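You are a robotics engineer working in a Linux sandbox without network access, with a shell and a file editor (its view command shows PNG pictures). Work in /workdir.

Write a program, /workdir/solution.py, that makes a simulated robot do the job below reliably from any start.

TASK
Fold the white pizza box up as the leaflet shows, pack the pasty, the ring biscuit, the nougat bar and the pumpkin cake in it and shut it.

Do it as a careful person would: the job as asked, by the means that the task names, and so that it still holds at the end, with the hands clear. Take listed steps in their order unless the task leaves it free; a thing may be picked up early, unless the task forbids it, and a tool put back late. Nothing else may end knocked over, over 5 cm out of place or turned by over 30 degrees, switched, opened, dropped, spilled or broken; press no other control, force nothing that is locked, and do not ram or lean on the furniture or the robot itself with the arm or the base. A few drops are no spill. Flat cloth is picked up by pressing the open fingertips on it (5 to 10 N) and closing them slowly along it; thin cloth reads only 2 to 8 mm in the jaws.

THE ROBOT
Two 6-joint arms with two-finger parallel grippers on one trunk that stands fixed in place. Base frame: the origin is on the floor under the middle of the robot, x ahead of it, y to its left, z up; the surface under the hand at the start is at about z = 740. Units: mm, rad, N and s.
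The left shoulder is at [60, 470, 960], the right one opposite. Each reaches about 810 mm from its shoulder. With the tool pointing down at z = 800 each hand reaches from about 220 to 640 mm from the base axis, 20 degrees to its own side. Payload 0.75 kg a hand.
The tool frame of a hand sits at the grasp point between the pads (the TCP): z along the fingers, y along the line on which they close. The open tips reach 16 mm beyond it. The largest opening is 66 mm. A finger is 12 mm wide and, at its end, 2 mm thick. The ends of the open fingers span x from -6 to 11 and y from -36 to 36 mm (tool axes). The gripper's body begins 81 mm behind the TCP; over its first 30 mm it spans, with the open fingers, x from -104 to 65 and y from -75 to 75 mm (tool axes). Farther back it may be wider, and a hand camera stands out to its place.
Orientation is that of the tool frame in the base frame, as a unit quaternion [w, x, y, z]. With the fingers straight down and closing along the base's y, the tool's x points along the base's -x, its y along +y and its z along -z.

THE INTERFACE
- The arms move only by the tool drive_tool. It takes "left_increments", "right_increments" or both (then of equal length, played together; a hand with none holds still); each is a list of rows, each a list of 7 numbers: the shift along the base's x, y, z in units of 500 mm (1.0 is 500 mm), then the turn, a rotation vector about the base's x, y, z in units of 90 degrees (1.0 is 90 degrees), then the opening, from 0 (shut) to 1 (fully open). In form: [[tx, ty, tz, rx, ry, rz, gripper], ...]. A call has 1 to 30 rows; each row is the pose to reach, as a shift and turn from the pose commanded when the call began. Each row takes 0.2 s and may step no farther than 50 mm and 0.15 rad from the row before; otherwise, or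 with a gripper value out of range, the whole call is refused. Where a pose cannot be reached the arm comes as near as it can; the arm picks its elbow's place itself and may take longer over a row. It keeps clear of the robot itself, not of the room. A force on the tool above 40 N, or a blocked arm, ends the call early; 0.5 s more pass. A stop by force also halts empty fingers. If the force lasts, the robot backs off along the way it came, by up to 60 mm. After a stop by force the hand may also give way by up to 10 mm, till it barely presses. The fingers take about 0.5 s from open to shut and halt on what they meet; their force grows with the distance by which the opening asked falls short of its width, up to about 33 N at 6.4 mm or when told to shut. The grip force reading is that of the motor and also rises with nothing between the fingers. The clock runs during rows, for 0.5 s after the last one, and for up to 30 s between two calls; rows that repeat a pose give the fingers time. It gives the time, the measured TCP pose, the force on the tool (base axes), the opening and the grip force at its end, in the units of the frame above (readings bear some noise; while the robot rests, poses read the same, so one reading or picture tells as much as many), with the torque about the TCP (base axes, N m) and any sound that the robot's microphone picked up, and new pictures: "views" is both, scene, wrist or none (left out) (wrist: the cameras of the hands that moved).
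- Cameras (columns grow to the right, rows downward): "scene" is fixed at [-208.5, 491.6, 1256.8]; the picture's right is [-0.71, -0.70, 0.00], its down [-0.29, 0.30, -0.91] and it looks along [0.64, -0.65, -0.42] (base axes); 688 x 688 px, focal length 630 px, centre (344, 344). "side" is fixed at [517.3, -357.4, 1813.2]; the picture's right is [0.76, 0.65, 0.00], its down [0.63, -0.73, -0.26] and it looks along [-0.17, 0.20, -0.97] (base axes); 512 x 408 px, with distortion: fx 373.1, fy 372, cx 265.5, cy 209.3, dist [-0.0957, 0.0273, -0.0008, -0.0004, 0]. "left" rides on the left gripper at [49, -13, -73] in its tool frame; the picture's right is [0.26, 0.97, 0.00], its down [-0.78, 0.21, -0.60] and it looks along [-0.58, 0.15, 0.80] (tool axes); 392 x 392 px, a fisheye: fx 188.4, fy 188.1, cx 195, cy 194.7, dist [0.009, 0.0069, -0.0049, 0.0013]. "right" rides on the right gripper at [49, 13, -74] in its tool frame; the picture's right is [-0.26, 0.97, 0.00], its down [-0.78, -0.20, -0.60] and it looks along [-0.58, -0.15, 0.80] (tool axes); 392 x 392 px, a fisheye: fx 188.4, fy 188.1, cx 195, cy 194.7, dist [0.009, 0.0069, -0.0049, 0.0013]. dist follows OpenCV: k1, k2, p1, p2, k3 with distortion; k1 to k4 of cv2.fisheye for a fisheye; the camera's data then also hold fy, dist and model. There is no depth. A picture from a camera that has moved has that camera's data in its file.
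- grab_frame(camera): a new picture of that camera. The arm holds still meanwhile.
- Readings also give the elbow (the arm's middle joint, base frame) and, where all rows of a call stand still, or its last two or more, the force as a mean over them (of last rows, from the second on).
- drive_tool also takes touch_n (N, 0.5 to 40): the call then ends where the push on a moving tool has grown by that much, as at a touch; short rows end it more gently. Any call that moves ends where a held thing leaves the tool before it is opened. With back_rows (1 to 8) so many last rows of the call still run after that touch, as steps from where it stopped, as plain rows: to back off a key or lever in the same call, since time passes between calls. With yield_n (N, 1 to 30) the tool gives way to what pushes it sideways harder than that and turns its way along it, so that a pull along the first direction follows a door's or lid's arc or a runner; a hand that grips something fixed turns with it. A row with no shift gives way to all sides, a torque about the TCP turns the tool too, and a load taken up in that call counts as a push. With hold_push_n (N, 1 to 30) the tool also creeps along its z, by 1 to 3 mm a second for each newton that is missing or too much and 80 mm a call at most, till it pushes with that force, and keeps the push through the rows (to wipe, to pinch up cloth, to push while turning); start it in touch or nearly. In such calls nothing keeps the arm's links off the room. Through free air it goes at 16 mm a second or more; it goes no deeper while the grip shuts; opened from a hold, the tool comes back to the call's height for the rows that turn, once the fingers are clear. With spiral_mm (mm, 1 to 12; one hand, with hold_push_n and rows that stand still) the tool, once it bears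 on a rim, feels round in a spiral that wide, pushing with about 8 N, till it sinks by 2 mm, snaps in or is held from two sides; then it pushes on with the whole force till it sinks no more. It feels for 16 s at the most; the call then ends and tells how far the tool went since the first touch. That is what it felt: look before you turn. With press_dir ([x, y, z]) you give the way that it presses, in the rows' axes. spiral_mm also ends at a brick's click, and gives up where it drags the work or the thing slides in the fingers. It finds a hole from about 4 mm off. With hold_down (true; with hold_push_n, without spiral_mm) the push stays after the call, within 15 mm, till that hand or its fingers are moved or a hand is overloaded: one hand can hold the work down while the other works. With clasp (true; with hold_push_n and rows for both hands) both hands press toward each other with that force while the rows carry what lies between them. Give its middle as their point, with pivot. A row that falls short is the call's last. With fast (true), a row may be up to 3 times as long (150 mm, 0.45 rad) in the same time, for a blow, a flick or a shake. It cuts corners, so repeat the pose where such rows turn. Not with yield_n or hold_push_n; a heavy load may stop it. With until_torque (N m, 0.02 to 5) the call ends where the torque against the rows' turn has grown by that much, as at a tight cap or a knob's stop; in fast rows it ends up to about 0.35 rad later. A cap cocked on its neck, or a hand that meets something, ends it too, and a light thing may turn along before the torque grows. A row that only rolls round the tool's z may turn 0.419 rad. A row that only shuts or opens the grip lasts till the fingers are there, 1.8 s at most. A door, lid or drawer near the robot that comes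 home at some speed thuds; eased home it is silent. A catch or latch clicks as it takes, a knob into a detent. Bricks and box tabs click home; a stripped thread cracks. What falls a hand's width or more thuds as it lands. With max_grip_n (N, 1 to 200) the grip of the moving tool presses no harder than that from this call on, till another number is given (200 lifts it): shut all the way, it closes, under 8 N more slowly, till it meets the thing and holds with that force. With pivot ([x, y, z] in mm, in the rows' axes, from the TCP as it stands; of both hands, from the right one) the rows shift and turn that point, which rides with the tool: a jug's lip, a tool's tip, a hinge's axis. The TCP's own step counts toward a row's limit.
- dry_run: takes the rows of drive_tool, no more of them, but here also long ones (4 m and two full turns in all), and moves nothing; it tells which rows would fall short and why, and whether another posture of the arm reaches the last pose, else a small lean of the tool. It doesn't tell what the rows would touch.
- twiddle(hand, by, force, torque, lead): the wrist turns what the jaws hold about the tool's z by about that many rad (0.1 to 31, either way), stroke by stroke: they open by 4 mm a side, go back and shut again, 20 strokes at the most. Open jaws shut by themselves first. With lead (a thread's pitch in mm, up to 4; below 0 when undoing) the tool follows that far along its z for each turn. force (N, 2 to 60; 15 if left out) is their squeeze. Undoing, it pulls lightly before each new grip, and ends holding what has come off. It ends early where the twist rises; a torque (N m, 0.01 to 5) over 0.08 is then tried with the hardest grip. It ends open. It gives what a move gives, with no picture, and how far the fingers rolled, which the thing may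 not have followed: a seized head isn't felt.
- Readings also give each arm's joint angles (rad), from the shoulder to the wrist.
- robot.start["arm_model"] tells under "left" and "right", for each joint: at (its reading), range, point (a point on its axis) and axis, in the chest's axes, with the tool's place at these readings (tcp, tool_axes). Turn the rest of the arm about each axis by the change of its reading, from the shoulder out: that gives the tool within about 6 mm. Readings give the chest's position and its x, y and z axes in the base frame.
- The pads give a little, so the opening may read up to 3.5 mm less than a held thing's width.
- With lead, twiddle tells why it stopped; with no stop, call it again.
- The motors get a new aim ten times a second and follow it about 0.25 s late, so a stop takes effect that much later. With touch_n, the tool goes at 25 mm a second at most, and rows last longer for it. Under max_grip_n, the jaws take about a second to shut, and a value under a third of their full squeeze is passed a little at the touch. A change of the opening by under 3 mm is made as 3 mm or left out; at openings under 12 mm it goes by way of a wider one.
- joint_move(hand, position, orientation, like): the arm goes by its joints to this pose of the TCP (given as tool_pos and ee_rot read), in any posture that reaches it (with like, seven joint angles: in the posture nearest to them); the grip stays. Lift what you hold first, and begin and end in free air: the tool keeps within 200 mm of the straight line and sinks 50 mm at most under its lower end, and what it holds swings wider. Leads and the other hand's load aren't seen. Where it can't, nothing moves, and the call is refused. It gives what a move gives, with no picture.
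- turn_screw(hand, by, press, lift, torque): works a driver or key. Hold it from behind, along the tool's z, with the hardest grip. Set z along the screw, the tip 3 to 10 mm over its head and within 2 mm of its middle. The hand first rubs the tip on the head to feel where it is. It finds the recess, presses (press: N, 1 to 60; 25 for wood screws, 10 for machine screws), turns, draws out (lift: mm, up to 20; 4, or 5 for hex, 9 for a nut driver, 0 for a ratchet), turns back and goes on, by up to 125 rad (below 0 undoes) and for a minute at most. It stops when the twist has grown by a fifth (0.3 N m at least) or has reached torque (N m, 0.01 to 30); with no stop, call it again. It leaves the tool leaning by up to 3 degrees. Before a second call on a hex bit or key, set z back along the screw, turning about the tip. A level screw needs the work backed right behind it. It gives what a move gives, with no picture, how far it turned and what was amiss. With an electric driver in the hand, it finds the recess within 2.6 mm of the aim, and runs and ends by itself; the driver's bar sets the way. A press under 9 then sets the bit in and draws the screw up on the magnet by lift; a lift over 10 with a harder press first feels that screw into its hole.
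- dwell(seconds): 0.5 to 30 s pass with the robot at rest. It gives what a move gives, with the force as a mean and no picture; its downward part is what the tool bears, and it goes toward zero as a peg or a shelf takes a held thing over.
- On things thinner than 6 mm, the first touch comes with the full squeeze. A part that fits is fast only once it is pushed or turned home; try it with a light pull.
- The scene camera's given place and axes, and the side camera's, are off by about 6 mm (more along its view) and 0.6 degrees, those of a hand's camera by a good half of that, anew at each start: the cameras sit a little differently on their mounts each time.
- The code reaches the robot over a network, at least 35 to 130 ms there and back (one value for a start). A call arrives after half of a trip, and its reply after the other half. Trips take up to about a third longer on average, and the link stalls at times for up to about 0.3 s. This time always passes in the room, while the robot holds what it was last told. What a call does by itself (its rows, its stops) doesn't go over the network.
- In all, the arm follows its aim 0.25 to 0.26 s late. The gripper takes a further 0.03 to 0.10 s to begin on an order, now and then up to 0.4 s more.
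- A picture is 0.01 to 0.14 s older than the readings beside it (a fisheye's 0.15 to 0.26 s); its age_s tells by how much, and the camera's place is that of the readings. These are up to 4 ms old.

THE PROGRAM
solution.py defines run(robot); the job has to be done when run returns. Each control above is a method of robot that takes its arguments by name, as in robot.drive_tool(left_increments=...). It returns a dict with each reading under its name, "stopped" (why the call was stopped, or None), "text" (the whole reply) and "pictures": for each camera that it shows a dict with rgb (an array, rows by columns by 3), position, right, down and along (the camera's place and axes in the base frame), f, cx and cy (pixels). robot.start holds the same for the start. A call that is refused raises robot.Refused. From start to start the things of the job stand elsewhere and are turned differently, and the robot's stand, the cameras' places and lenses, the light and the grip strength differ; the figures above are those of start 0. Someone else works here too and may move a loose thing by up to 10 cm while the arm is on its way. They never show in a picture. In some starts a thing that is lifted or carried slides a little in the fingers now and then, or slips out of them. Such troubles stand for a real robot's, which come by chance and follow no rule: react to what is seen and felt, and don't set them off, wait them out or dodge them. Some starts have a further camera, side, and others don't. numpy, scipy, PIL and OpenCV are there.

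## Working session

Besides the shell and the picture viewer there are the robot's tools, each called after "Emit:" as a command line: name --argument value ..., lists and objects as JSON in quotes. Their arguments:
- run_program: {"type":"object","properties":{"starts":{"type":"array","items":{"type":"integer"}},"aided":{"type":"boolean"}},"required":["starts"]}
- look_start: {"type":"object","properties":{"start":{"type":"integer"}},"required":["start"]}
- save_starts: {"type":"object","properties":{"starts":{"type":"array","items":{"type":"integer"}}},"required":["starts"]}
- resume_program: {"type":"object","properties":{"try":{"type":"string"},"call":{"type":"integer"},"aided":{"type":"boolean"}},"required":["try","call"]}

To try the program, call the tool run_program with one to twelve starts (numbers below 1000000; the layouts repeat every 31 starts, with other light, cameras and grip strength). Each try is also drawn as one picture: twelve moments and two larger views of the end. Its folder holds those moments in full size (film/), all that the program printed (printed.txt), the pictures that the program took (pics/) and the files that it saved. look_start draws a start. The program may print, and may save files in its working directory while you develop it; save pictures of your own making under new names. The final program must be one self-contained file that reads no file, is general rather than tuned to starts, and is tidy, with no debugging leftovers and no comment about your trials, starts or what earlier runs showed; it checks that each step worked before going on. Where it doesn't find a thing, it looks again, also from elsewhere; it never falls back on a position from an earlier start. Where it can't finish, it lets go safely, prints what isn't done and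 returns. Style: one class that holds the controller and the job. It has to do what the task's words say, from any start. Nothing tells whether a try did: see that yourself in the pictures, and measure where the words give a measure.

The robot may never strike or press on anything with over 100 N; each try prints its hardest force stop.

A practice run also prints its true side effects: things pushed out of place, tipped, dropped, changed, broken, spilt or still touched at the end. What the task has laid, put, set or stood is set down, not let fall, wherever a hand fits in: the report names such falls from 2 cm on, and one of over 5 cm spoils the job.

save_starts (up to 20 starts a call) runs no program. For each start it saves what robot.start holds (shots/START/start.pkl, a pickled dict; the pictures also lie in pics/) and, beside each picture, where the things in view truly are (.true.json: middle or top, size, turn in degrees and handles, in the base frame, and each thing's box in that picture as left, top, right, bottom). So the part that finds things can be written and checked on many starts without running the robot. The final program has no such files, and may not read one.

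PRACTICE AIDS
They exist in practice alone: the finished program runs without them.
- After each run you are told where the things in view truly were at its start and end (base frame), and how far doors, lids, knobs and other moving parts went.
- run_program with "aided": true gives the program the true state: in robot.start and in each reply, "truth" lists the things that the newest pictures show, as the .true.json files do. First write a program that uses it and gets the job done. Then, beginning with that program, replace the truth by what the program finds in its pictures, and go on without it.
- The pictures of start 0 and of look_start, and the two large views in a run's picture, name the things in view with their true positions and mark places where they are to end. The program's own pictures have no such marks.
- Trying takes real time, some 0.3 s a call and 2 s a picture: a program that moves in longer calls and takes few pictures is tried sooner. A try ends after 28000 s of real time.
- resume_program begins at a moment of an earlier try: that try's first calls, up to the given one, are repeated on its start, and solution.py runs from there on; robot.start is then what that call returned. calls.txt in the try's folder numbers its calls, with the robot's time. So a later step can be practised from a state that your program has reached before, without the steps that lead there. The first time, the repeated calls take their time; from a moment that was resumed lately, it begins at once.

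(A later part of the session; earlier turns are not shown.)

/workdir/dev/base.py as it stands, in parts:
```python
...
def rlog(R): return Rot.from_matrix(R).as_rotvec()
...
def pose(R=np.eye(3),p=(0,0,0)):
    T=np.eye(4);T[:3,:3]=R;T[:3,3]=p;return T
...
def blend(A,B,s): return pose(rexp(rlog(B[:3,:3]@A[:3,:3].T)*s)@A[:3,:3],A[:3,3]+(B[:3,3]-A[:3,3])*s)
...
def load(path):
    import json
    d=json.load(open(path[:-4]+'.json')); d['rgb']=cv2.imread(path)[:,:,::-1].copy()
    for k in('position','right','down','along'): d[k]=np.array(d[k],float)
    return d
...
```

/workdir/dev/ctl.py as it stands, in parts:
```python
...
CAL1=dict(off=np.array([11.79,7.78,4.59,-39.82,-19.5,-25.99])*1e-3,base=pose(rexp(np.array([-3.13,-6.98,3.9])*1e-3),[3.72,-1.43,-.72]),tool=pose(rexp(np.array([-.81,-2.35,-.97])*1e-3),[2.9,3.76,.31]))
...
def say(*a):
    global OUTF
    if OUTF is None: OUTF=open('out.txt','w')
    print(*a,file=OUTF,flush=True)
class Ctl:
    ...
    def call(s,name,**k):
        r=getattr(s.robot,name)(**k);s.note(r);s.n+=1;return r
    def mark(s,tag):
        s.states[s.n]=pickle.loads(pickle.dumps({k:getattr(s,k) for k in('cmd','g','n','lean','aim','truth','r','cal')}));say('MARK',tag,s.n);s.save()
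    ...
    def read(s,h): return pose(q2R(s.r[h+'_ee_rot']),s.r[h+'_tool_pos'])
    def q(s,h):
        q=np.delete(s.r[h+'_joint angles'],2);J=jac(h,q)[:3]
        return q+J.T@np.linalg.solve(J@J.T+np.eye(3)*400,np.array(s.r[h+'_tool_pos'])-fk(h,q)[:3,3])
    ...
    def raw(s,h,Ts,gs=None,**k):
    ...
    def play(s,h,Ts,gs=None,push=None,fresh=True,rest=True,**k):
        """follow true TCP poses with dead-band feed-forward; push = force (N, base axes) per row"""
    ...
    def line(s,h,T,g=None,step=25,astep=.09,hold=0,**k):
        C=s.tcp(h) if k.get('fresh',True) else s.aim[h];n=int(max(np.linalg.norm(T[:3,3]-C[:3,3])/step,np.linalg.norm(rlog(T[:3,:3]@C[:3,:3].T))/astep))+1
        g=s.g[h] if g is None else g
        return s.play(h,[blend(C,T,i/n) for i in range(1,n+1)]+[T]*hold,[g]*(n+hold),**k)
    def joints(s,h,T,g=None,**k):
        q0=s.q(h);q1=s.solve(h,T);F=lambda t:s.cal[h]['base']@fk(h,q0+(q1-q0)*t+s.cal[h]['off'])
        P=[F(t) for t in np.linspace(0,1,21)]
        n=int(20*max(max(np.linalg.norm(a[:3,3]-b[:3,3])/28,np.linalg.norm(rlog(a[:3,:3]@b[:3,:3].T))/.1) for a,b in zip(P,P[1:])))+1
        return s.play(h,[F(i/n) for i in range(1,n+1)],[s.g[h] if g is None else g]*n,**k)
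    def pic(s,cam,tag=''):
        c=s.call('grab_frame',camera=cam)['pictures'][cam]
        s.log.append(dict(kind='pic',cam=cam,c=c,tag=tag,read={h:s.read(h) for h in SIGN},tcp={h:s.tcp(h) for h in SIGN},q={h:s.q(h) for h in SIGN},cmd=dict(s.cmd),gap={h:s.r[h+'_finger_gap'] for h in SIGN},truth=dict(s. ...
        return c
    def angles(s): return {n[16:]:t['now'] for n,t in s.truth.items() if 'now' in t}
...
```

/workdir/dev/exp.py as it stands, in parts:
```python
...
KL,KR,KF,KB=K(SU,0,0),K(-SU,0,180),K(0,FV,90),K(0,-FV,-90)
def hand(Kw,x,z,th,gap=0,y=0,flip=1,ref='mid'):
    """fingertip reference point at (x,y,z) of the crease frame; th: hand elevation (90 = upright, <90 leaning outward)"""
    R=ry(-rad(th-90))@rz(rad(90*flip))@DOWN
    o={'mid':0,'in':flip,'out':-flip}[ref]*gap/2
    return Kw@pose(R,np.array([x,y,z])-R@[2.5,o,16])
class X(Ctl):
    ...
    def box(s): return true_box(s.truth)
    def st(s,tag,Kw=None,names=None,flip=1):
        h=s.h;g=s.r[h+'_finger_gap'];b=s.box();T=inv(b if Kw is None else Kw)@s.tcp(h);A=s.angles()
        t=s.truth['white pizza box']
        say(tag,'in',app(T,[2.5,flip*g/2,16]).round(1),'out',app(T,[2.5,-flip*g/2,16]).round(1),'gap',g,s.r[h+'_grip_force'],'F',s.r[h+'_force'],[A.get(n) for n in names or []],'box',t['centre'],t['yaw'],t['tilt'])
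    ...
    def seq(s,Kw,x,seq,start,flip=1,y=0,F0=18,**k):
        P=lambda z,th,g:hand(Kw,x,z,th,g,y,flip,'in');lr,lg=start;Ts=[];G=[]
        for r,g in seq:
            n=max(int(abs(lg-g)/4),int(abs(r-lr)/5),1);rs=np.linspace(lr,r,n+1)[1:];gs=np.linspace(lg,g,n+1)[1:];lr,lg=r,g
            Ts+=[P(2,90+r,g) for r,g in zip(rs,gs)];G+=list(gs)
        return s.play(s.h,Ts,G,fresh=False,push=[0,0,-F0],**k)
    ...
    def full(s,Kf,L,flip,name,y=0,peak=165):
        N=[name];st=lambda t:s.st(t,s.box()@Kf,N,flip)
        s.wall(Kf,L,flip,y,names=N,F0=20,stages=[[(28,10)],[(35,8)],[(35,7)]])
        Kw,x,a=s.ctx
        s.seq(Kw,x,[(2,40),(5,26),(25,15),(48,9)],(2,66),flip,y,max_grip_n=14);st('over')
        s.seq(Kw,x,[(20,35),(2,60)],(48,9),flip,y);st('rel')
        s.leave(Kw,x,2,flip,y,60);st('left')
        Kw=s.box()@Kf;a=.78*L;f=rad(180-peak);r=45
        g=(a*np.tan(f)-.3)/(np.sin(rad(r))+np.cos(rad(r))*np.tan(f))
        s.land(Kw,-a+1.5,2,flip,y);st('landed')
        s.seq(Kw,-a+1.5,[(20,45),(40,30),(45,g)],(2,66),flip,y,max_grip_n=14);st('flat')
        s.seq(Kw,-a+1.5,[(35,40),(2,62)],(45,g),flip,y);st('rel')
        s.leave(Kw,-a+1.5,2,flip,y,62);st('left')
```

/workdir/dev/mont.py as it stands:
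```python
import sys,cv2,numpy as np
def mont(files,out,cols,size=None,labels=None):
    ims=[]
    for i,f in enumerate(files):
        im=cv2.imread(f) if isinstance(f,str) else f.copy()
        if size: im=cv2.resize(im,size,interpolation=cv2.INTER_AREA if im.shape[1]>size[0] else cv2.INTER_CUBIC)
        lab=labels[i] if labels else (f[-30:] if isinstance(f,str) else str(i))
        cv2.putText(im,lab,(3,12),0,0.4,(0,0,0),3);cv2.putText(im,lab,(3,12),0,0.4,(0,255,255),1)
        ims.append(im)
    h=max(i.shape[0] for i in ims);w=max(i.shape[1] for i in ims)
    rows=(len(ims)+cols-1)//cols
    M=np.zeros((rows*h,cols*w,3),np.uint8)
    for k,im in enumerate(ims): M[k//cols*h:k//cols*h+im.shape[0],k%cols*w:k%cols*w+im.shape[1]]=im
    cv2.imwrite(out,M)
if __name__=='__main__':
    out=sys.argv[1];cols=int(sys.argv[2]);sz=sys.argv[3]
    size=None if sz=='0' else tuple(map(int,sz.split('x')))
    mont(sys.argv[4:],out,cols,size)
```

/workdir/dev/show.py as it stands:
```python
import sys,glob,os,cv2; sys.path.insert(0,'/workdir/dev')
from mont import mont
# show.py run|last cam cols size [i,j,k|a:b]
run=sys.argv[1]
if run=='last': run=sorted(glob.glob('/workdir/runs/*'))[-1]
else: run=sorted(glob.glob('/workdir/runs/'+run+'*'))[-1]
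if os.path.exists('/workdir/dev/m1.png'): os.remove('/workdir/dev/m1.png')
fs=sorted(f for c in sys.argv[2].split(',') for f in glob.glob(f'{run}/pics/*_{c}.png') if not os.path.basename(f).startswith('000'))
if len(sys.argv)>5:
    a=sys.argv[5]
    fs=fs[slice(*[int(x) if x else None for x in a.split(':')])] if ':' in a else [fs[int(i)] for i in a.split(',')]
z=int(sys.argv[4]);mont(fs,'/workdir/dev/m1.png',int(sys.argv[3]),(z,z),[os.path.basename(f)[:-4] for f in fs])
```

View /workdir/dev/m1.png

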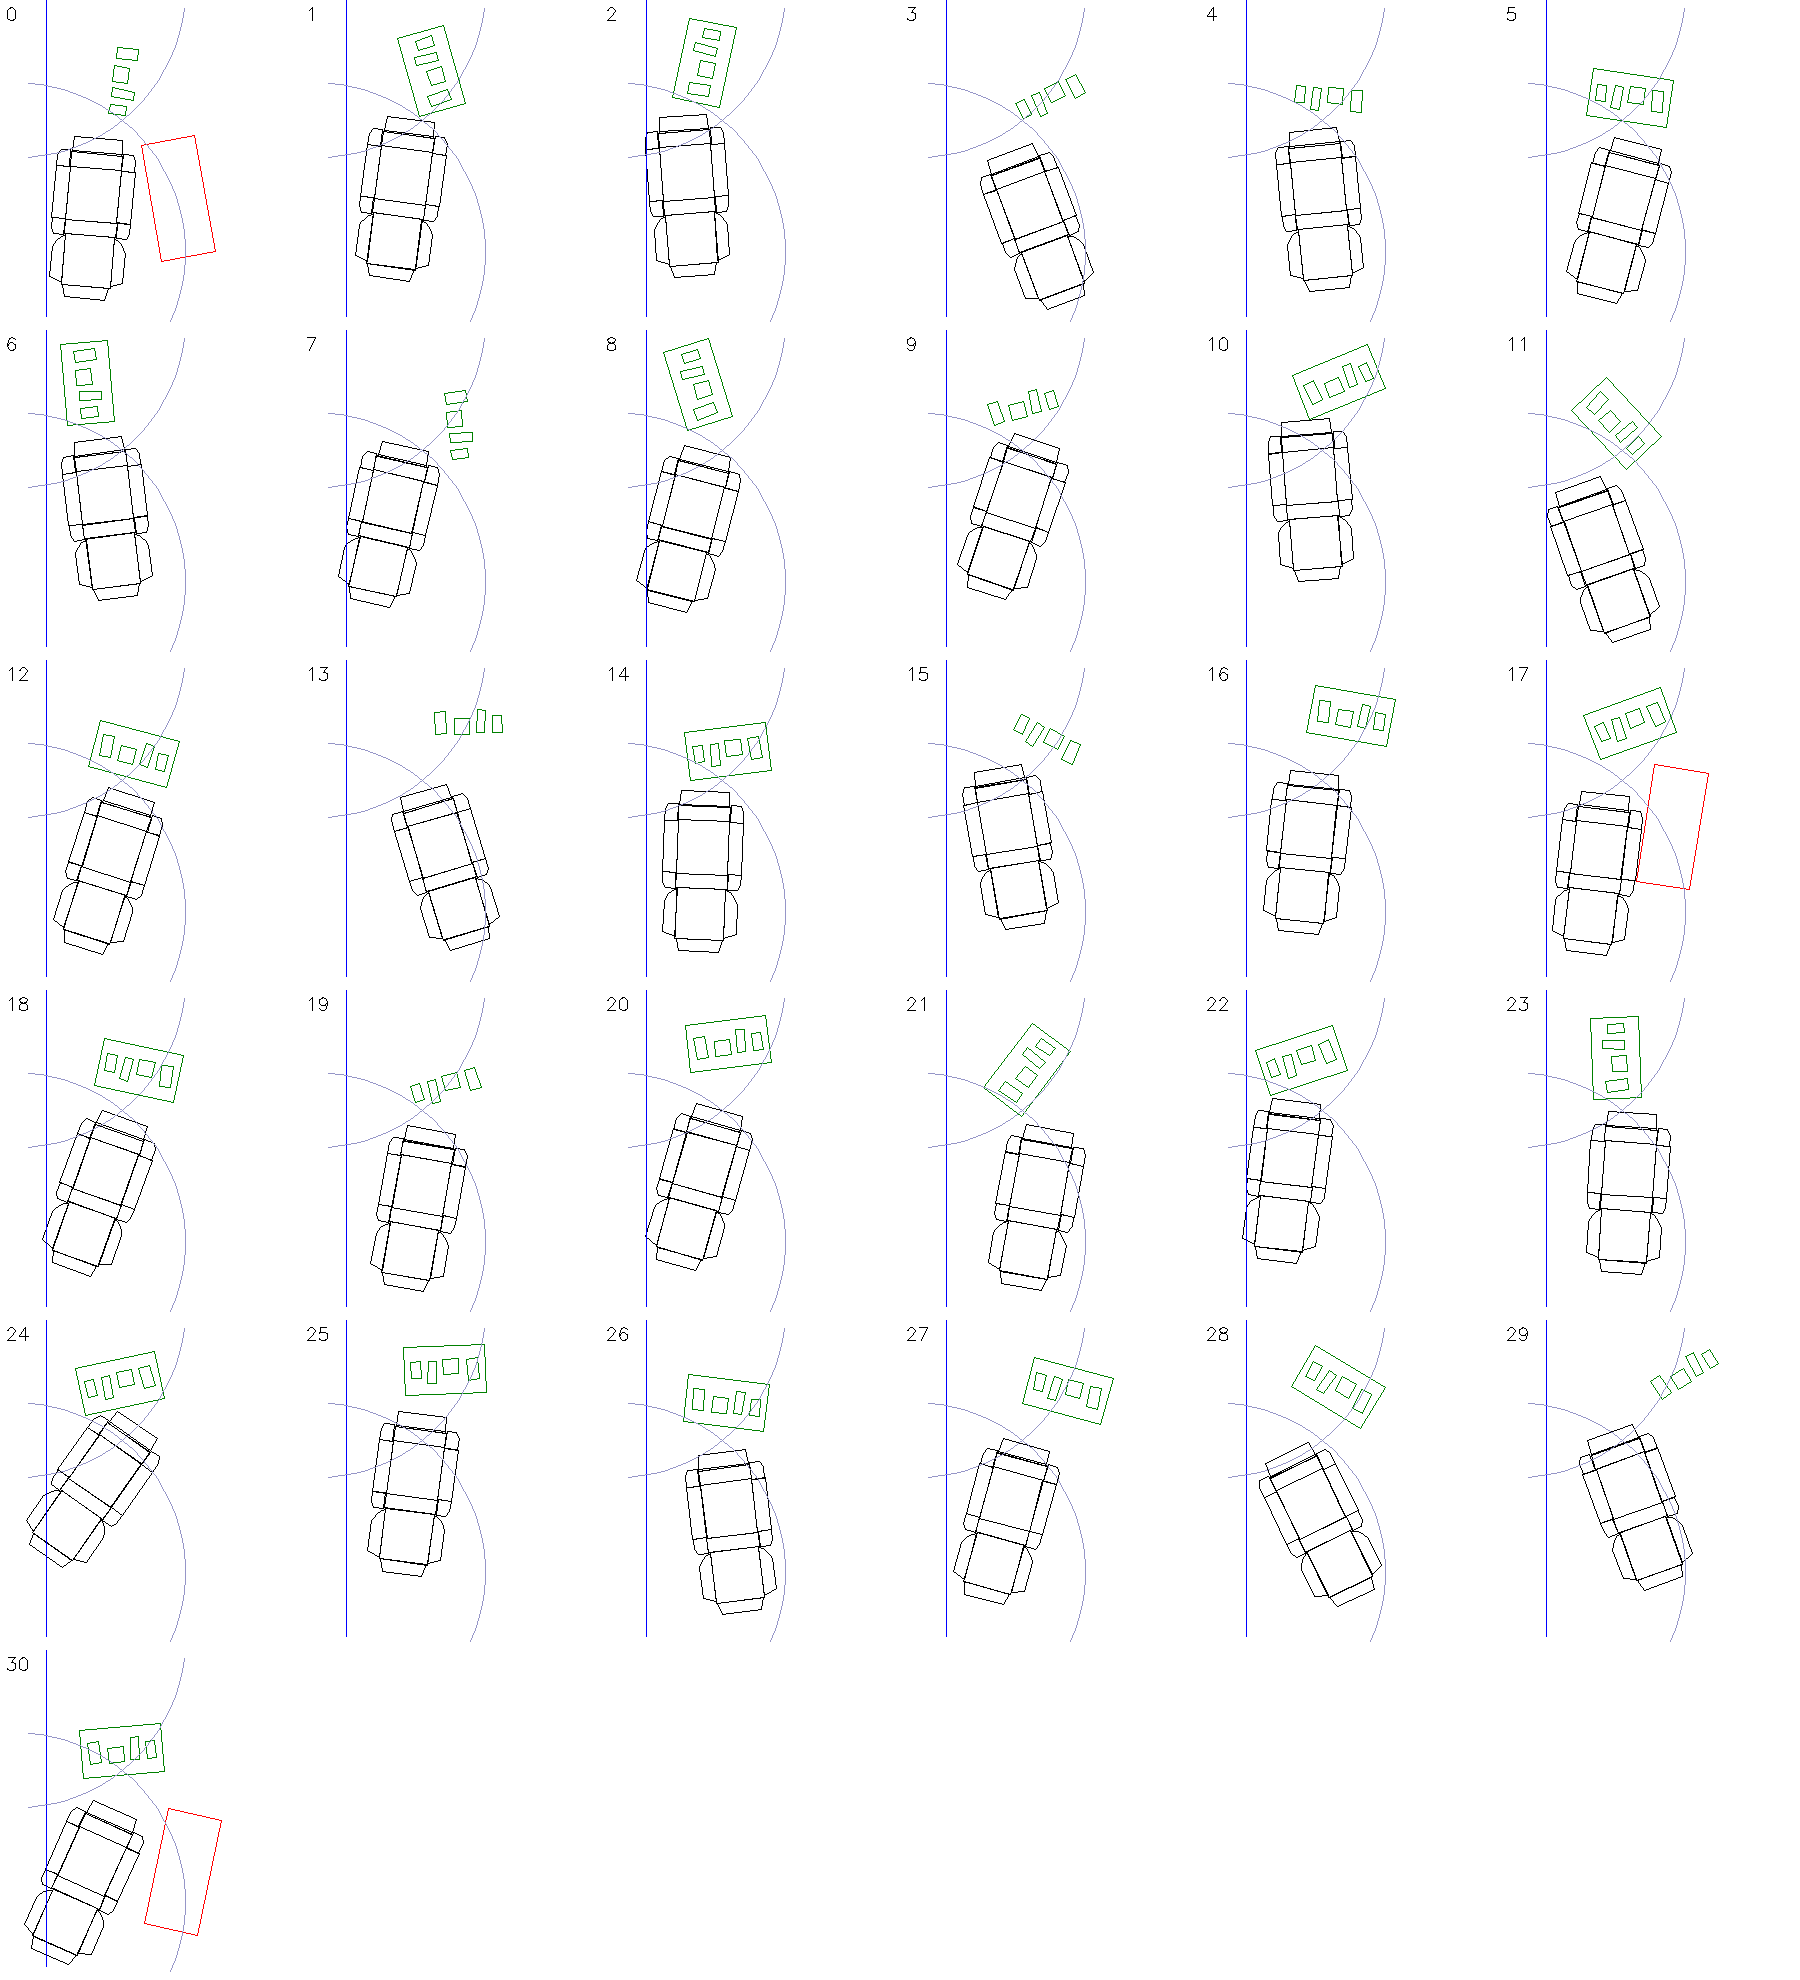

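```bash
cd /workdir; python3 dev/mont.py dev/m1.png 3 512x408 $(for s in 17 24 30 2 22 7 0 11 13; do echo shots/$s/pics/000_side.png; done)
```

```text
(no output)
```

View /workdir/dev/m1.png

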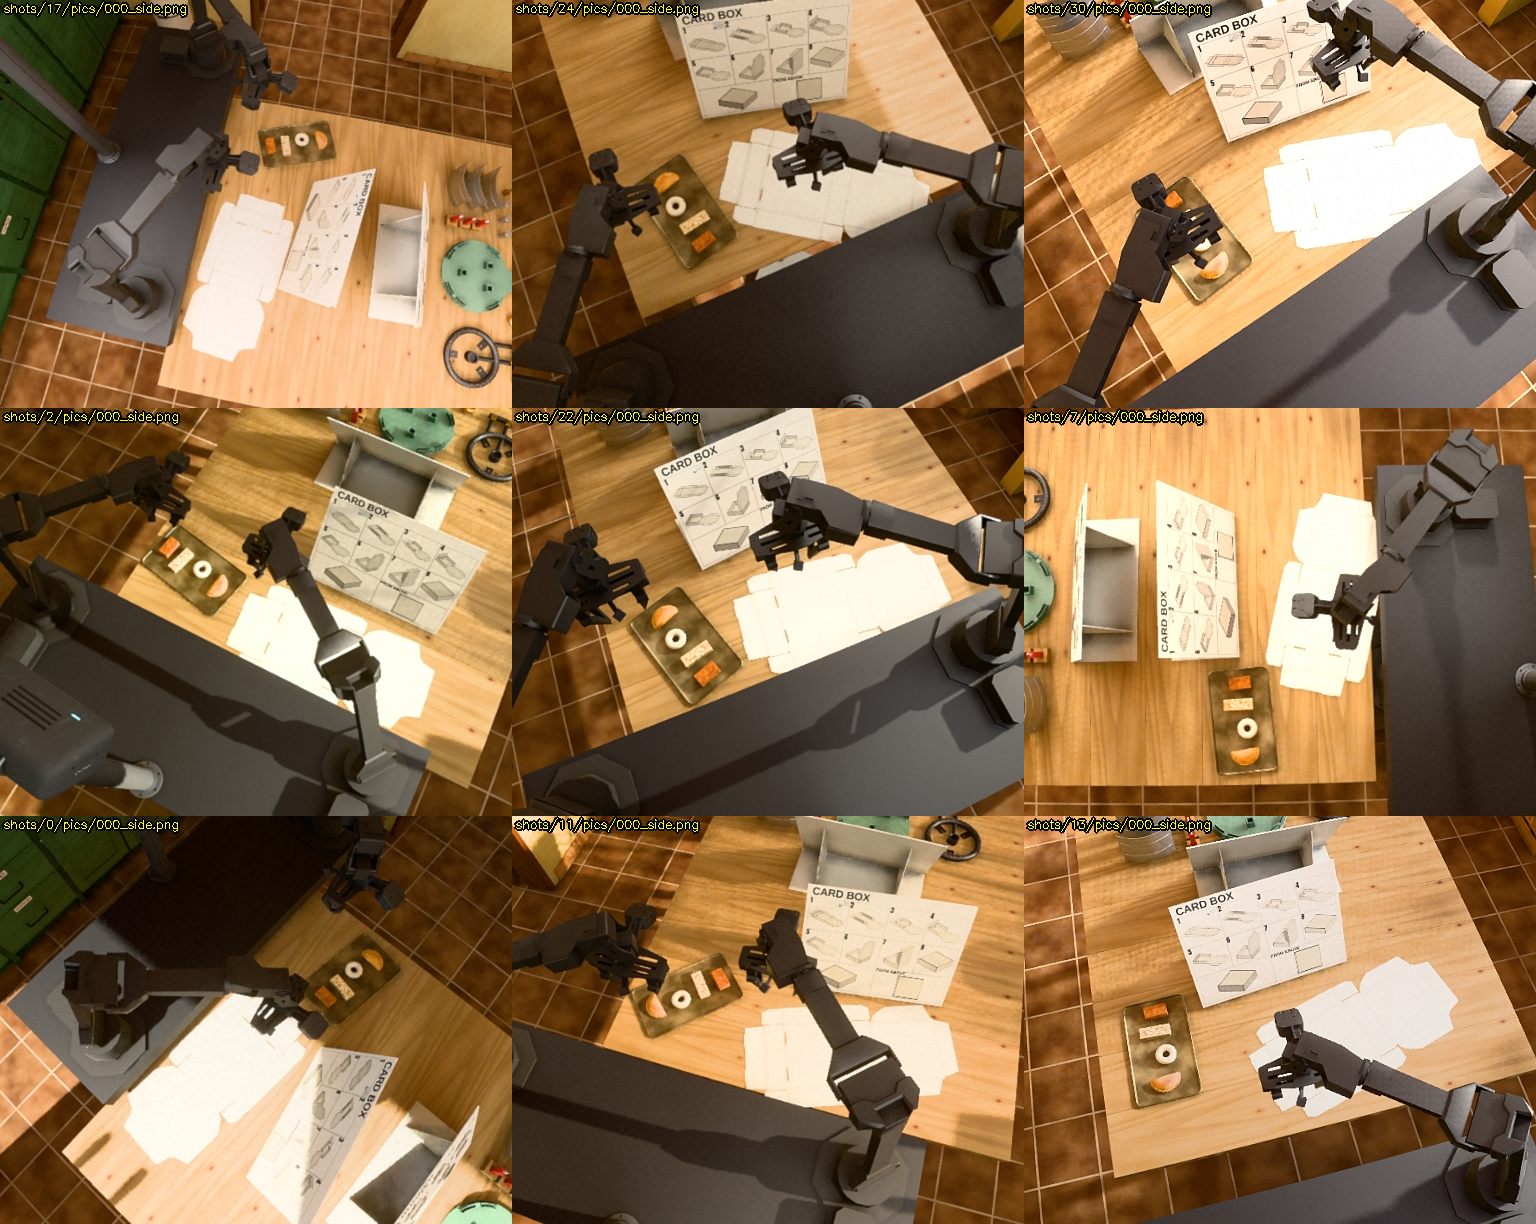

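```bash
cd /workdir; cat >> dev/exp.py <<'EOF'
    def carry(s,Kf,flip,goal,y=0):
        B=s.box();h=s.h;P=lambda B,z:hand(B@Kf,3,z,90,0,y,flip)
        s.joints(h,P(B,80),40);s.line(h,P(B,28),40);s.line(h,P(B,28),0,hold=5,max_grip_n=14,fresh=False)
        n=int(max(np.linalg.norm((goal-B)[:3,3])/8,np.linalg.norm(rlog(goal[:3,:3]@B[:3,:3].T))/.03))+1
        s.play(h,[P(blend(B,goal,i/n),28) for i in range(1,n+1)],[0]*n,fresh=False)
        s.line(h,P(goal,28),40,hold=2,fresh=False);s.line(h,P(goal,80),40);s.st('carried')
EOF
sed -i "s/        s.wall(Kf,L,flip,y,names=N,F0=20,stages=\[\[(28,10)\],\[(35,8)\],\[(35,7)\]\])/        s.ctx=None;s.wall(Kf,L,flip,y,names=N,F0=20,stages=[[(28,10)],[(35,8)],[(35,7)]])/" dev/exp.py
python3 - <<'EOF'
s=open('/workdir/dev/exp.py').read()
s=s.replace("""Kw=s.box()@Kf;a=.78*L;f=rad(180-peak);r=45
        g=(a*np.tan(f)-.3)/(np.sin(rad(r))+np.cos(rad(r))*np.tan(f))""","""if not peak: return
        s.flat(Kf,L,flip,name,y)
    def flat(s,Kf,L,flip,name,y=0):
        N=[name];st=lambda t:s.st(t,s.box()@Kf,N,flip)
        Kw=s.box()@Kf;a=66-5-L*np.cos(rad(s.angles()[name]))-3;say('a',a)""")
s=s.replace("""s.seq(Kw,-a+1.5,[(20,45),(40,30),(45,g)],(2,66),flip,y,max_grip_n=14);st('flat')
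        s.seq(Kw,-a+1.5,[(35,40),(2,62)],(45,g),flip,y);st('rel')""","""l=(2,66)
        for p in [(35,55),(47,45),(50,35),(52,25),(52,18),(52,12)]:
            s.seq(Kw,-a+1.5,[p],l,flip,y,max_grip_n=25,F0=22);st(f'flat{p}');l=p
        s.pic('scene');s.call('dwell',seconds=15);st('held')
        s.seq(Kw,-a+1.5,[(45,45),(2,62)],l,flip,y);st('rel')""")
open('/workdir/dev/exp.py','w').write(s)
EOF
cat > solution.py <<'EOF'
import sys; sys.path.insert(0,'/workdir/dev')
from exp import *
@main
def run(robot):
    c=X(robot,CAL1,('014_start1',27));h='right'
    c.carry(KL,1,pose(rz(rad(-3)),[405,-215,740]));c.mark('moved')
    c.full(KR,50.8,-1,'right side');c.mark('right')
    c.pic('scene');c.pic('side')
EOF
```

```text
(no output)
```

Emit:
resume_program --try "014_start1" --call 27 --aided true

```text
start 1: the program ran to its end; ended at 88 s after 12 calls; force stops 0; side effects: none; picture: runs/016_start1/film.png
truly, at the start (base frame, mm): white pizza box middle [369.0, -197.0, 741.0], turned 172.0 degrees; pasty middle [497.0, 80.0, 754.0], turned -160.0 degrees; white pizza box inside top [369.0, -199.0, 742.0], turned 172.0 degrees; ring biscuit middle [487.0, 157.0, 753.0], turned -164.0 degrees; nougat bar middle [452.0, 218.0, 753.0], turned -167.0 degrees; pumpkin cake middle [446.0, 276.0, 754.0], turned -162.0 degrees; white pizza box front wall middle [385.0, -77.0, 741.0], turned to -0.0 degrees (shut 90.0, open 0.0); white pizza box wall top middle [389.0, -49.0, 741.0], turned to -0.0 degrees (shut 90.0, open 0.0); white pizza box right front ear middle [270.0, -61.0, 741.0], turned to -0.0 degrees (shut 90.0, open 0.0); white pizza box inner wall middle [393.0, -22.0, 741.0], turned to 0.0 degrees (shut 90.0, open 0.0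); baking sheet middle [470.0, 175.0, 744.0], turned -164.0 degrees; white pizza box right side middle [253.0, -181.0, 741.0], turned to 0.0 degrees (shut 90.0, open 0.0); white pizza box left front ear middle [501.0, -92.0, 741.0], turned to -0.0 degrees (shut 90.0, open 0.0); white pizza box left side middle [484.0, -213.0, 741.0], turned to 0.0 degrees (shut 90.0, open 0.0); white pizza box back wall middle [352.0, -317.0, 741.0], turned to -0.0 degrees (shut 90.0, open 0.0); white pizza box right back ear middle [237.0, -301.0, 741.0], turned to 0.0 degrees (shut 90.0, open 0.0)
truly, at the end (base frame, mm): white pizza box middle [396.0, -215.0, 741.0], turned 178.0 degrees; pasty middle [497.0, 80.0, 754.0], turned -160.0 degrees; white pizza box inside top [396.0, -216.0, 743.0], turned 178.0 degrees; ring biscuit middle [487.0, 157.0, 753.0], turned -164.0 degrees; nougat bar middle [452.0, 218.0, 753.0], turned -167.0 degrees; pumpkin cake middle [446.0, 276.0, 754.0], turned -162.0 degrees; white pizza box right side middle [280.0, -210.0, 741.0], turned to 0.0 degrees (shut 90.0, open 0.0); white pizza box right back ear middle [275.0, -330.0, 741.0], turned to 0.1 degrees (shut 90.0, open 0.0); white pizza box right front ear middle [285.0, -88.0, 741.0], turned to 0.0 degrees (shut 90.0, open 0.0); white pizza box back wall middle [391.0, -336.0, 741.0], turned to -0.0 degrees (shut 90.0, open 0.0); white pizza box front wall middle [402.0, -94.0, 741.0], turned to 0.0 degrees (shut 90.0, open 0.0); white pizza box wall top middle [403.0, -66.0, 741.0], turned to -0.0 degrees (shut 90.0, open 0.0); white pizza box left side middle [493.0, -219.0, 766.0], turned to 78.0 degrees (shut 90.0, open 0.0); white pizza box inner wall middle [404.0, -38.0, 741.0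], turned to -0.0 degrees (shut 90.0, open 0.0); white pizza box left back ear middle [488.0, -339.0, 766.0], turned to -0.9 degrees (shut 90.0, open 0.0); white pizza box left front ear middle [499.0, -97.0, 766.0], turned to -0.9 degrees (shut 90.0, open 0.0)
truly, parts that move: white pizza box front wall turns from 90 (shut) to 0 (open) degrees: -0 at the start, -0 to 0.1 on the way, 0 at the end; white pizza box wall top turns from 90 (shut) to 0 (open) degrees: -0 at the start, -0 to -0 on the way, -0 at the end; white pizza box right front ear turns from 90 (shut) to 0 (open) degrees: -0 at the start, -0 to -0 on the way, 0 at the end; white pizza box inner wall turns from 90 (shut) to 0 (open) degrees: 0 at the start, 0 to 0 on the way, -0 at the end; white pizza box right side turns from 90 (shut) to 0 (open) degrees: 0 at the start, 0 to 0 on the way, 0 at the end; white pizza box left front ear turns from 90 (shut) to 0 (open) degrees: -0 at the start, -10.3 to -0 on the way, -0.9 at the end; white pizza box left side turns from 90 (shut) to 0 (open) degrees: 0 at the start, 0 to 143.7 on the way, 78 at the end; white pizza box back wall turns from 90 (shut) to 0 (open) degrees: -0 at the start, -0 to 0.1 on the way, -0 at the end
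```

```bash
cd /workdir; ls runs | tail -1; cat runs/$(ls runs | tail -1)/out.txt | cut -c1-200; python3 dev/show.py last scene,side 3 500
```

```text
016_start1
carried in [74.6  0.2 80.3] out [114.3   0.5  79.6] gap 39.7 0.0 F [2.7, 1.8, -0.4] [] box [404.0, -215.0, 741.0] 177.0 0
MARK moved 33
down in [-3.4  4.9  2.5] out [61.6  5.2  2.7] gap 65.0 0.0 F [-2.4, -0.5, 16.6] [0.0] box [404.0, -215.0, 741.0] 177.0 0
close in [-0.1  5.6  2.9] out [40.2  5.4  2.9] gap 40.3 3.1 F [2.8, 0.7, 9.4] [-0.0] box [401.0, -215.0, 741.0] 177.0 0
roll28 G41.4 in [6.  5.9 4.9] out [6.  5.9 4.9] gap 0.0 0.0 F [-2.8, -1.4, 0.6] [0.0] box [396.0, -215.0, 741.0] 178.0 0
Traceback (most recent call last):
  File "/workdir/dev/ctl.py", line 97, in run
    try: f(robot)
         ~^^^^^^^
  File "solution.py", line 7, in run
    c.full(KR,50.8,-1,'right side');c.mark('right')
    ~~~~~~^^^^^^^^^^^^^^^^^^^^^^^^^
  File "/workdir/dev/exp.py", line 80, in full
    Kw,x,a=s.ctx
    ^^^^^^
TypeError: cannot unpack non-iterable NoneType object
Traceback (most recent call last):
  File "/workdir/dev/show.py", line 12, in <module>
    z=int(sys.argv[4]);mont(fs,'/workdir/dev/m1.png',int(sys.argv[3]),(z,z),[os.path.basename(f)[:-4] for f in fs])
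                       ~~~~^^^^^^^^^^^^^^^^^^^^^^^^^^^^^^^^^^^^^^^^^^^^^^^^^^^^^^^^^^^^^^^^^^^^^^^^^^^^^^^^^^^^^^^^
  File "/workdir/dev/mont.py", line 10, in mont
    h=max(i.shape[0] for i in ims);w=max(i.shape[1] for i in ims)
ValueError: max() iterable argument is empty
```

```bash
cd /workdir; cat > /tmp/a.py <<'EOF'
import sys; sys.path.insert(0,'/workdir/dev')
from exp import *
import glob
np.set_printoptions(precision=1,suppress=True,linewidth=200)
for run in ['014_start1','016_start1']:
  L=pickle.load(open(f'runs/{run}/log.pkl','rb'));prev=None
  for m in L:
    if m['kind']!='move': continue
    if prev is not None and abs(m['force'][2])<6 and len(m['path'])>3:
        qc=ik('right',m['path'][-3]);print(run[:3],len(m['path']),'dq',(m['q']-prev)*1e3,'off',(qc-m['q'])*1e3,'q',m['q'][[1,2,4]])
    prev=m['q']
EOF
python3 /tmp/a.py
```

```text
014 6 dq [   4.2  133.    44.7   -3.9 -177.8    2. ] off [  7.   11.7  10.1 -11.6 -33.1   9.3] q [0.8 1.4 1. ]
014 5 dq [  6.5  -6.7 -15.6 -12.8   1.2  16. ] off [  2.  -26.4   2.9  -2.5 -24.9   0.7] q [0.7 1.4 0.9]
014 5 dq [  -1.2 -116.   -37.3    2.3  161.2   -6. ] off [  5.  -37.3   7.8 -12.3 -26.3  14.1] q [0.6 1.4 1.1]
014 4 dq [ 37.  -75.  133.4   0.4 -62.8  37. ] off [  7.2 -32.4  17.4 -14.3 -33.7  17.2] q [0.6 1.5 1. ]
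014 5 dq [   2.   133.5   34.1    2.  -155.5    7. ] off [  6.2  13.5  10.9 -18.9 -37.2  15.3] q [0.7 1.6 0.9]
014 4 dq [  5.4  -7.1 -20.4   0.1   4.4   7. ] off [  4.3 -26.1   7.6 -12.9 -27.7  10.6] q [0.7 1.6 0.9]
014 5 dq [  -0.1 -126.8  -28.    -1.   164.6    3. ] off [  8.2 -34.1   4.2 -16.4 -25.4  15.2] q [0.5 1.5 1. ]
014 11 dq [ 410.2 -376.5  542.7    7.2 -170.6  409. ] off [ 10.  -14.4  14.9 -14.8 -33.5  19.1] q [0.2 2.1 0.9]
014 6 dq [   2.5  173.7   51.7    4.3 -211.2   -7. ] off [  9.3  70.3   4.1 -23.  -73.5  32.9] q [0.3 2.1 0.7]
014 14 dq [0.1 0.2 0.2 0.  0.1 0. ] off [  9.4  97.6   3.1 -23.9 -97.5  33.8] q [0.4 2.1 0.7]
014 8 dq [-8.2  4.2 -7.1  0.3 10.6 -7. ] off [  2.3  95.    7.  -18.9 -92.7  25.3] q [0.4 2.1 0.7]
014 14 dq [-270.1  188.8 -267.6  423.5  442.4 -524. ] off [ -0.2  79.1  -1.    6.9 -63.4 -29.9] q [0.5 1.9 1.1]
016 4 dq [   5.5   90.6   34.1   -8.8 -124.5    7. ] off [  7.8  12.   13.9 -12.4 -40.2  12.4] q [0.7 1.6 1. ]
016 8 dq [ 0.6 -1.2  3.1  3.5 -7.9  0. ] off [  3.2  -6.    4.4 -11.  -26.8   8.4] q [0.7 1.6 1. ]
016 9 dq [ -69.5  112.  -218.5   -5.8  114.7 -150. ] off [ -2.1   8.6   3.4  -8.7 -30.1  -0.9] q [0.8 1.3 1.1]
016 5 dq [-0.1 -0.9  1.4 -0.  -2.1  0. ] off [  1.9  -9.7   8.4  -5.6 -33.6   3.1] q [0.8 1.3 1.1]
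016 5 dq [  1.2 -87.6 -36.7  -0.6 118.7  -1. ] off [  6.1 -37.5   8.4 -10.7 -29.8  10.4] q [0.7 1.3 1.2]
016 10 dq [ 335.9 -481.5  768.1  -11.4 -317.4  347. ] off [ 10.2 -20.7  12.4 -14.8 -30.8  16.3] q [0.2 2.1 0.9]
016 6 dq [   3.8  213.7   50.4   -2.  -247.6    3. ] off [  8.1  20.1   2.5 -15.6 -30.1  18.8] q [0.4 2.1 0.6]
016 14 dq [-208.7  230.8 -351.5  332.5  553.5 -409. ] off [ -1.1  15.2  -8.8   4.  -17.4  -6.4] q [0.7 1.8 1.2]
```

```bash
cd /workdir; cat > solution.py <<'EOF'
import sys; sys.path.insert(0,'/workdir/dev')
from exp import *
@main
def run(robot):
    c=X(robot,None)
    np.set_printoptions(precision=1,suppress=True,linewidth=200)
    for h in ('right','left'):
        s=SIGN[h]
        T=pose(DOWN,[400,-250*s,930])
        r=c.call('joint_move',hand=h,position=list(T[:3,3]),orientation=[0,0,1,0]);c.cmd[h]=T
        say(r['text'][:300])
        rng=np.random.default_rng(1);out=[]
        for k in range(14):
            T=pose(ry(rng.uniform(-.7,.7))@rx(rng.uniform(-.5,.5))@rz(s*rng.uniform(0,1.6))@DOWN,[rng.uniform(330,470),-s*rng.uniform(200,400),rng.uniform(860,900)])
            q1=ik(h,T);q0=ik(h,c.cmd[h])
            if q1 is None or abs(q1[4])<.4 or abs(q1[5])>2.9: continue
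            d=rng.choice([-1,1],6)*.06
            c.raw(h,[fk(h,q0+(q1-q0)*i/8) for i in range(1,9)]+[fk(h,q1)]+[fk(h,q1+d*i/2) for i in (1,2)])
            e=q1+d-c.q(h);out.append((q1+d,d,e));say(h,np.sign(d),e*1e3,q1,c.r[h+'_force'])
        pickle.dump(out,open(h+'.pkl','wb'))
        c.raw(h,[pose(DOWN,[350,-400*s,950])])
EOF
```

```text
(no output)
```

Emit:
run_program --starts '[1,13]' --aided true

```text
start 1: the program ran to its end; ended at 88 s after 30 calls; force stops 0; side effects: none; picture: runs/017_start1/film.png
truly, at the start (base frame, mm): white pizza box middle [369.0, -197.0, 741.0], turned 172.0 degrees; pasty middle [497.0, 80.0, 754.0], turned -160.0 degrees; white pizza box inside top [369.0, -199.0, 742.0], turned 172.0 degrees; ring biscuit middle [487.0, 157.0, 753.0], turned -164.0 degrees; nougat bar middle [452.0, 218.0, 753.0], turned -167.0 degrees; pumpkin cake middle [446.0, 276.0, 754.0], turned -162.0 degrees; white pizza box front wall middle [385.0, -77.0, 741.0], turned to -0.0 degrees (shut 90.0, open 0.0); white pizza box wall top middle [389.0, -49.0, 741.0], turned to -0.0 degrees (shut 90.0, open 0.0); white pizza box right front ear middle [270.0, -61.0, 741.0], turned to -0.0 degrees (shut 90.0, open 0.0); white pizza box inner wall middle [393.0, -22.0, 741.0], turned to 0.0 degrees (shut 90.0, open 0.0); baking sheet middle [470.0, 175.0, 744.0], turned -164.0 degrees; white pizza box right side middle [253.0, -181.0, 741.0], turned to 0.0 degrees (shut 90.0, open 0.0); white pizza box left front ear middle [501.0, -92.0, 741.0], turned to -0.0 degrees (shut 90.0, open 0.0); white pizza box left side middle [484.0, -213.0, 741.0], turned to 0.0 degrees (shut 90.0, open 0.0); white pizza box back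 wall middle [352.0, -317.0, 741.0], turned to -0.0 degrees (shut 90.0, open 0.0); white pizza box right back ear middle [237.0, -301.0, 741.0], turned to 0.0 degrees (shut 90.0, open 0.0)
truly, at the end (base frame, mm): white pizza box middle [369.0, -197.0, 741.0], turned 172.0 degrees; pasty middle [497.0, 80.0, 754.0], turned -160.0 degrees; white pizza box inside top [369.0, -199.0, 742.0], turned 172.0 degrees; ring biscuit middle [487.0, 157.0, 753.0], turned -164.0 degrees; nougat bar middle [452.0, 218.0, 753.0], turned -167.0 degrees; pumpkin cake middle [446.0, 276.0, 754.0], turned -162.0 degrees; white pizza box lid middle [337.0, -432.0, 741.0], turned to 0.0 degrees (shut 90.0, open 0.0); white pizza box back wall middle [352.0, -317.0, 741.0], turned to -0.0 degrees (shut 90.0, open 0.0); white pizza box left lid wing middle [443.0, -451.0, 741.0], turned to 0.0 degrees (shut 90.0, open 0.0); white pizza box right lid wing middle [230.0, -422.0, 741.0], turned to 0.0 degrees (shut 90.0, open 0.0); white pizza box left back ear middle [468.0, -332.0, 741.0], turned to 0.0 degrees (shut 90.0, open 0.0); white pizza box lid flap middle [322.0, -544.0, 741.0], turned to 0.0 degrees (shut 90.0, open 0.0); white pizza box right back ear middle [237.0, -301.0, 741.0], turned to 0.0 degrees (shut 90.0, open 0.0); white pizza box left side middle [484.0, -213.0, 741.0], turned to 0.0 degrees (shut 90.0, open 0.0); white pizza box right side middle [253.0, -181.0, 741.0], turned to 0.0 degrees (shut 90.0, open 0.0); baking sheet middle [470.0, 175.0, 744.0], turned -164.0 degrees
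truly, parts that move: white pizza box front wall turns from 90 (shut) to 0 (open) degrees: -0 at the start, -0 to -0 on the way, -0 at the end; white pizza box wall top turns from 90 (shut) to 0 (open) degrees: -0 at the start, -0 to -0 on the way, -0 at the end; white pizza box right front ear turns from 90 (shut) to 0 (open) degrees: -0 at the start, -0 to -0 on the way, -0 at the end; white pizza box inner wall turns from 90 (shut) to 0 (open) degrees: 0 at the start, 0 to 0 on the way, 0 at the end; white pizza box right side turns from 90 (shut) to 0 (open) degrees: 0 at the start, 0 to 0 on the way, 0 at the end; white pizza box left front ear turns from 90 (shut) to 0 (open) degrees: -0 at the start, -0 to -0 on the way, -0 at the end; white pizza box left side turns from 90 (shut) to 0 (open) degrees: 0 at the start, 0 to 0 on the way, 0 at the end; white pizza box back wall turns from 90 (shut) to 0 (open) degrees: -0 at the start, -0 to -0 on the way, -0 at the end

start 13: the program ran to its end; ended at 89 s after 30 calls; force stops 0; side effects: none; picture: runs/017_start13/film.png
truly, at the start (base frame, mm): white pizza box middle [500.0, -231.0, 741.0], turned -163.0 degrees; pasty middle [502.0, 205.0, 754.0], turned 94.0 degrees; white pizza box inside top [501.0, -232.0, 742.0], turned -163.0 degrees; ring biscuit middle [578.0, 193.0, 753.0], turned 90.0 degrees; nougat bar middle [646.0, 211.0, 753.0], turned 87.0 degrees; pumpkin cake middle [704.0, 201.0, 754.0], turned 92.0 degrees; white pizza box right front ear middle [354.0, -147.0, 741.0], turned to -0.0 degrees (shut 90.0, open 0.0); white pizza box inner wall middle [449.0, -61.0, 741.0], turned to 0.0 degrees (shut 90.0, open 0.0); white pizza box wall top middle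 [457.0, -88.0, 741.0], turned to -0.0 degrees (shut 90.0, open 0.0); white pizza box front wall middle [465.0, -115.0, 741.0], turned to -0.0 degrees (shut 90.0, open 0.0); white pizza box right side middle [388.0, -264.0, 741.0], turned to 0.0 degrees (shut 90.0, open 0.0); white pizza box left front ear middle [577.0, -81.0, 741.0], turned to -0.0 degrees (shut 90.0, open 0.0); white pizza box left side middle [612.0, -197.0, 741.0], turned to 0.0 degrees (shut 90.0, open 0.0); white pizza box right back ear middle [423.0, -379.0, 741.0], turned to 0.0 degrees (shut 90.0, open 0.0); white pizza box back wall middle [535.0, -347.0, 741.0], turned to -0.0 degrees (shut 90.0, open 0.0)
truly, at the end (base frame, mm): white pizza box middle [500.0, -231.0, 741.0], turned -163.0 degrees; pasty middle [502.0, 205.0, 754.0], turned 94.0 degrees; white pizza box inside top [501.0, -232.0, 742.0], turned -163.0 degrees; ring biscuit middle [578.0, 193.0, 753.0], turned 90.0 degrees; nougat bar middle [646.0, 211.0, 753.0], turned 87.0 degrees; pumpkin cake middle [704.0, 201.0, 754.0], turned 92.0 degrees; white pizza box right back ear middle [423.0, -379.0, 741.0], turned to 0.0 degrees (shut 90.0, open 0.0); white pizza box right side middle [388.0, -264.0, 741.0], turned to 0.0 degrees (shut 90.0, open 0.0); white pizza box right lid wing middle [466.0, -493.0, 741.0], turned to 0.0 degrees (shut 90.0, open 0.0); white pizza box back wall middle [535.0, -347.0, 741.0], turned to -0.0 degrees (shut 90.0, open 0.0); white pizza box lid middle [568.0, -458.0, 741.0], turned to 0.0 degrees (shut 90.0, open 0.0); white pizza box right front ear middle [354.0, -147.0, 741.0], turned to -0.0 degrees (shut 90.0, open 0.0); white pizza box lid flap middle [600.0, -566.0, 741.0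], turned to 0.0 degrees (shut 90.0, open 0.0); white pizza box front wall middle [465.0, -115.0, 741.0], turned to -0.0 degrees (shut 90.0, open 0.0); white pizza box left back ear middle [646.0, -313.0, 741.0], turned to 0.0 degrees (shut 90.0, open 0.0); baking sheet middle [600.0, 205.0, 744.0], turned 90.0 degrees
truly, parts that move: white pizza box right front ear turns from 90 (shut) to 0 (open) degrees: -0 at the start, -0 to -0 on the way, -0 at the end; white pizza box inner wall turns from 90 (shut) to 0 (open) degrees: 0 at the start, 0 to 0 on the way, 0 at the end; white pizza box wall top turns from 90 (shut) to 0 (open) degrees: -0 at the start, -0 to -0 on the way, -0 at the end; white pizza box front wall turns from 90 (shut) to 0 (open) degrees: -0 at the start, -0 to -0 on the way, -0 at the end; white pizza box right side turns from 90 (shut) to 0 (open) degrees: 0 at the start, 0 to 0 on the way, 0 at the end; white pizza box left front ear turns from 90 (shut) to 0 (open) degrees: -0 at the start, -0 to -0 on the way, -0 at the end; white pizza box left side turns from 90 (shut) to 0 (open) degrees: 0 at the start, 0 to 0 on the way, 0 at the end; white pizza box right back ear turns from 90 (shut) to 0 (open) degrees: 0 at the start, 0 to 0 on the way, 0 at the end
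```

```bash
cd /workdir; cat > /tmp/a.py <<'EOF'
import sys; sys.path.insert(0,'/workdir/dev')
from exp import *
import glob
np.set_printoptions(precision=1,suppress=True,linewidth=200)
for run in sorted(glob.glob('runs/017*')):
  for h in ('right','left'):
    o=pickle.load(open(f'{run}/{h}.pkl','rb'));Q=np.array([x[0] for x in o]);D=np.sign([x[1] for x in o]);E=np.array([x[2] for x in o])*1e3
    c=[];b=[];r=[]
    for j in range(6):
        A=np.c_[np.ones(len(D)),D[:,j]];x=np.linalg.lstsq(A,E[:,j],rcond=None)[0];c.append(x[0]);b.append(x[1]);r.append(np.std(E[:,j]-A@x))
    print(run,h,len(o),'c',np.array(c),'b',np.array(b),'rms',np.array(r))
EOF
python3 /tmp/a.py; head -15 runs/017_start1/out.txt | cut -c1-200
```

```text
runs/017_start1 right 12 c [  0.5 -21.   -4.8  -0.2   1.3   2.6] b [ 2.8 17.5  9.2  3.   6.6  4.3] rms [2.3 4.6 3.7 3.  2.7 2.9]
runs/017_start1 left 14 c [  0.2 -17.   -6.9   1.1   0.3   0.8] b [ 3.4 17.8  8.4  5.5  3.9  2. ] rms [2.  4.8 2.8 4.3 4.6 5.8]
runs/017_start13 right 12 c [  0.9 -21.4  -6.    0.9   1.6   2.2] b [ 3.9 19.4  9.2  3.1  4.1  1.1] rms [1.5 2.9 5.7 2.8 3.7 3.8]
runs/017_start13 left 14 c [ -0.5 -18.1  -6.2   1.7   0.4  -0.1] b [ 4.1 18.1  8.4  5.2  5.3  3.9] rms [2.5 3.7 2.7 4.9 3.  5.4]
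t: 1.4
left_tool_pos: [325.3, 139.7, 994.2]
left_ee_rot: [-0.004, 0.0, 1.0, 0.004]
left_force: [-0.6, 1.6, -1.5]
left_wrist_torque: [-0.03, -0.07, 0.01]
left_finger_gap: 65.9
left_grip_force: 0.0
left_joint angles: [0.894, 0.241, 0.0, 1.477, 0.002, 1.438, 0.892]
left_elbow: [141.0, 368.9, 1237.0]
ri
right [-1.  1. -1. -1.  1.  1.] [  0.6  -1.3 -21.5  -4.9  10.8  11.8] [ 0.3  0.4  1.7  0.5  1.  -0.2] [-5.6, -1.3, 0.2]
right [-1. -1. -1. -1. -1.  1.] [ -2.8 -38.9  -9.3  -5.9  -6.    7. ] [ 0.8  0.3  1.8 -0.3  1.3  0.3] [1.1, 0.3, -1.9]
right [-1.  1. -1. -1. -1.  1.] [ -1.3  -2.9 -14.5  -0.9  -4.6   5.3] [ 0.4  0.5  1.5  0.5  1.6 -0.5] [-4.8, -1.4, 0.7]
right [-1. -1. -1.  1.  1.  1.] [ -5.3 -33.9 -15.    6.7   7.9   5.2] [ 0.4  0.3  1.9  0.3  1.3 -1.2] [1.1, 0.5, -3.2]
right [-1. -1.  1.  1. -1.  1.] [ -5.3 -43.7   7.1   4.9  -8.    6.8] [ 0.5  0.4  1.7 -0.1  1.3 -0.8] [6.1, 3.1, -0.3]
```

```bash
cd /workdir; cat > /tmp/a.py <<'EOF'
import sys; sys.path.insert(0,'/workdir/dev')
from exp import *
import glob
np.set_printoptions(precision=1,suppress=True,linewidth=200)
Q=[];D=[];E=[];Lv=[]
for run in sorted(glob.glob('runs/017*')):
  for h in ('right','left'):
    for q,d,e in pickle.load(open(f'{run}/{h}.pkl','rb')):
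        T,P,A=fk(h,q,True);com=(T[:3,3]+P[3])/2
        Lv.append([np.cross(com-P[j],[0,0,-1])@A[j]/1000 for j in range(6)]);D.append(np.sign(d));E.append(e*1e3)
D=np.array(D);E=np.array(E);Lv=np.array(Lv)
for j in range(6):
    A=np.c_[np.ones(len(D)),Lv[:,j],D[:,j],D[:,j]*abs(Lv[:,j])];x=np.linalg.lstsq(A,E[:,j],rcond=None)[0];print(j,x,np.std(E[:,j]-A@x).round(2),np.percentile(Lv[:,j],[0,50,100])*1000)
EOF
python3 /tmp/a.py
```

```text
0 [0.3 0.  3.5 0. ] 2.25 [0. 0. 0.]
1 [  2.5 -56.7   9.5  22.8] 2.81 [246.1 380.2 513.6]
2 [-10.6  21.4  -0.7  40.6] 3.77 [177.  243.6 293.4]
3 [  0.8 -79.5   4.3 -17.6] 3.45 [-39.   -1.2  47.7]
4 [ -1.4 -88.4   6.6 -33.2] 3.06 [-59.2 -23.4  50.4]
5 [1.2 0.  3.  0. ] 5.01 [-0.  0.  0.]
```

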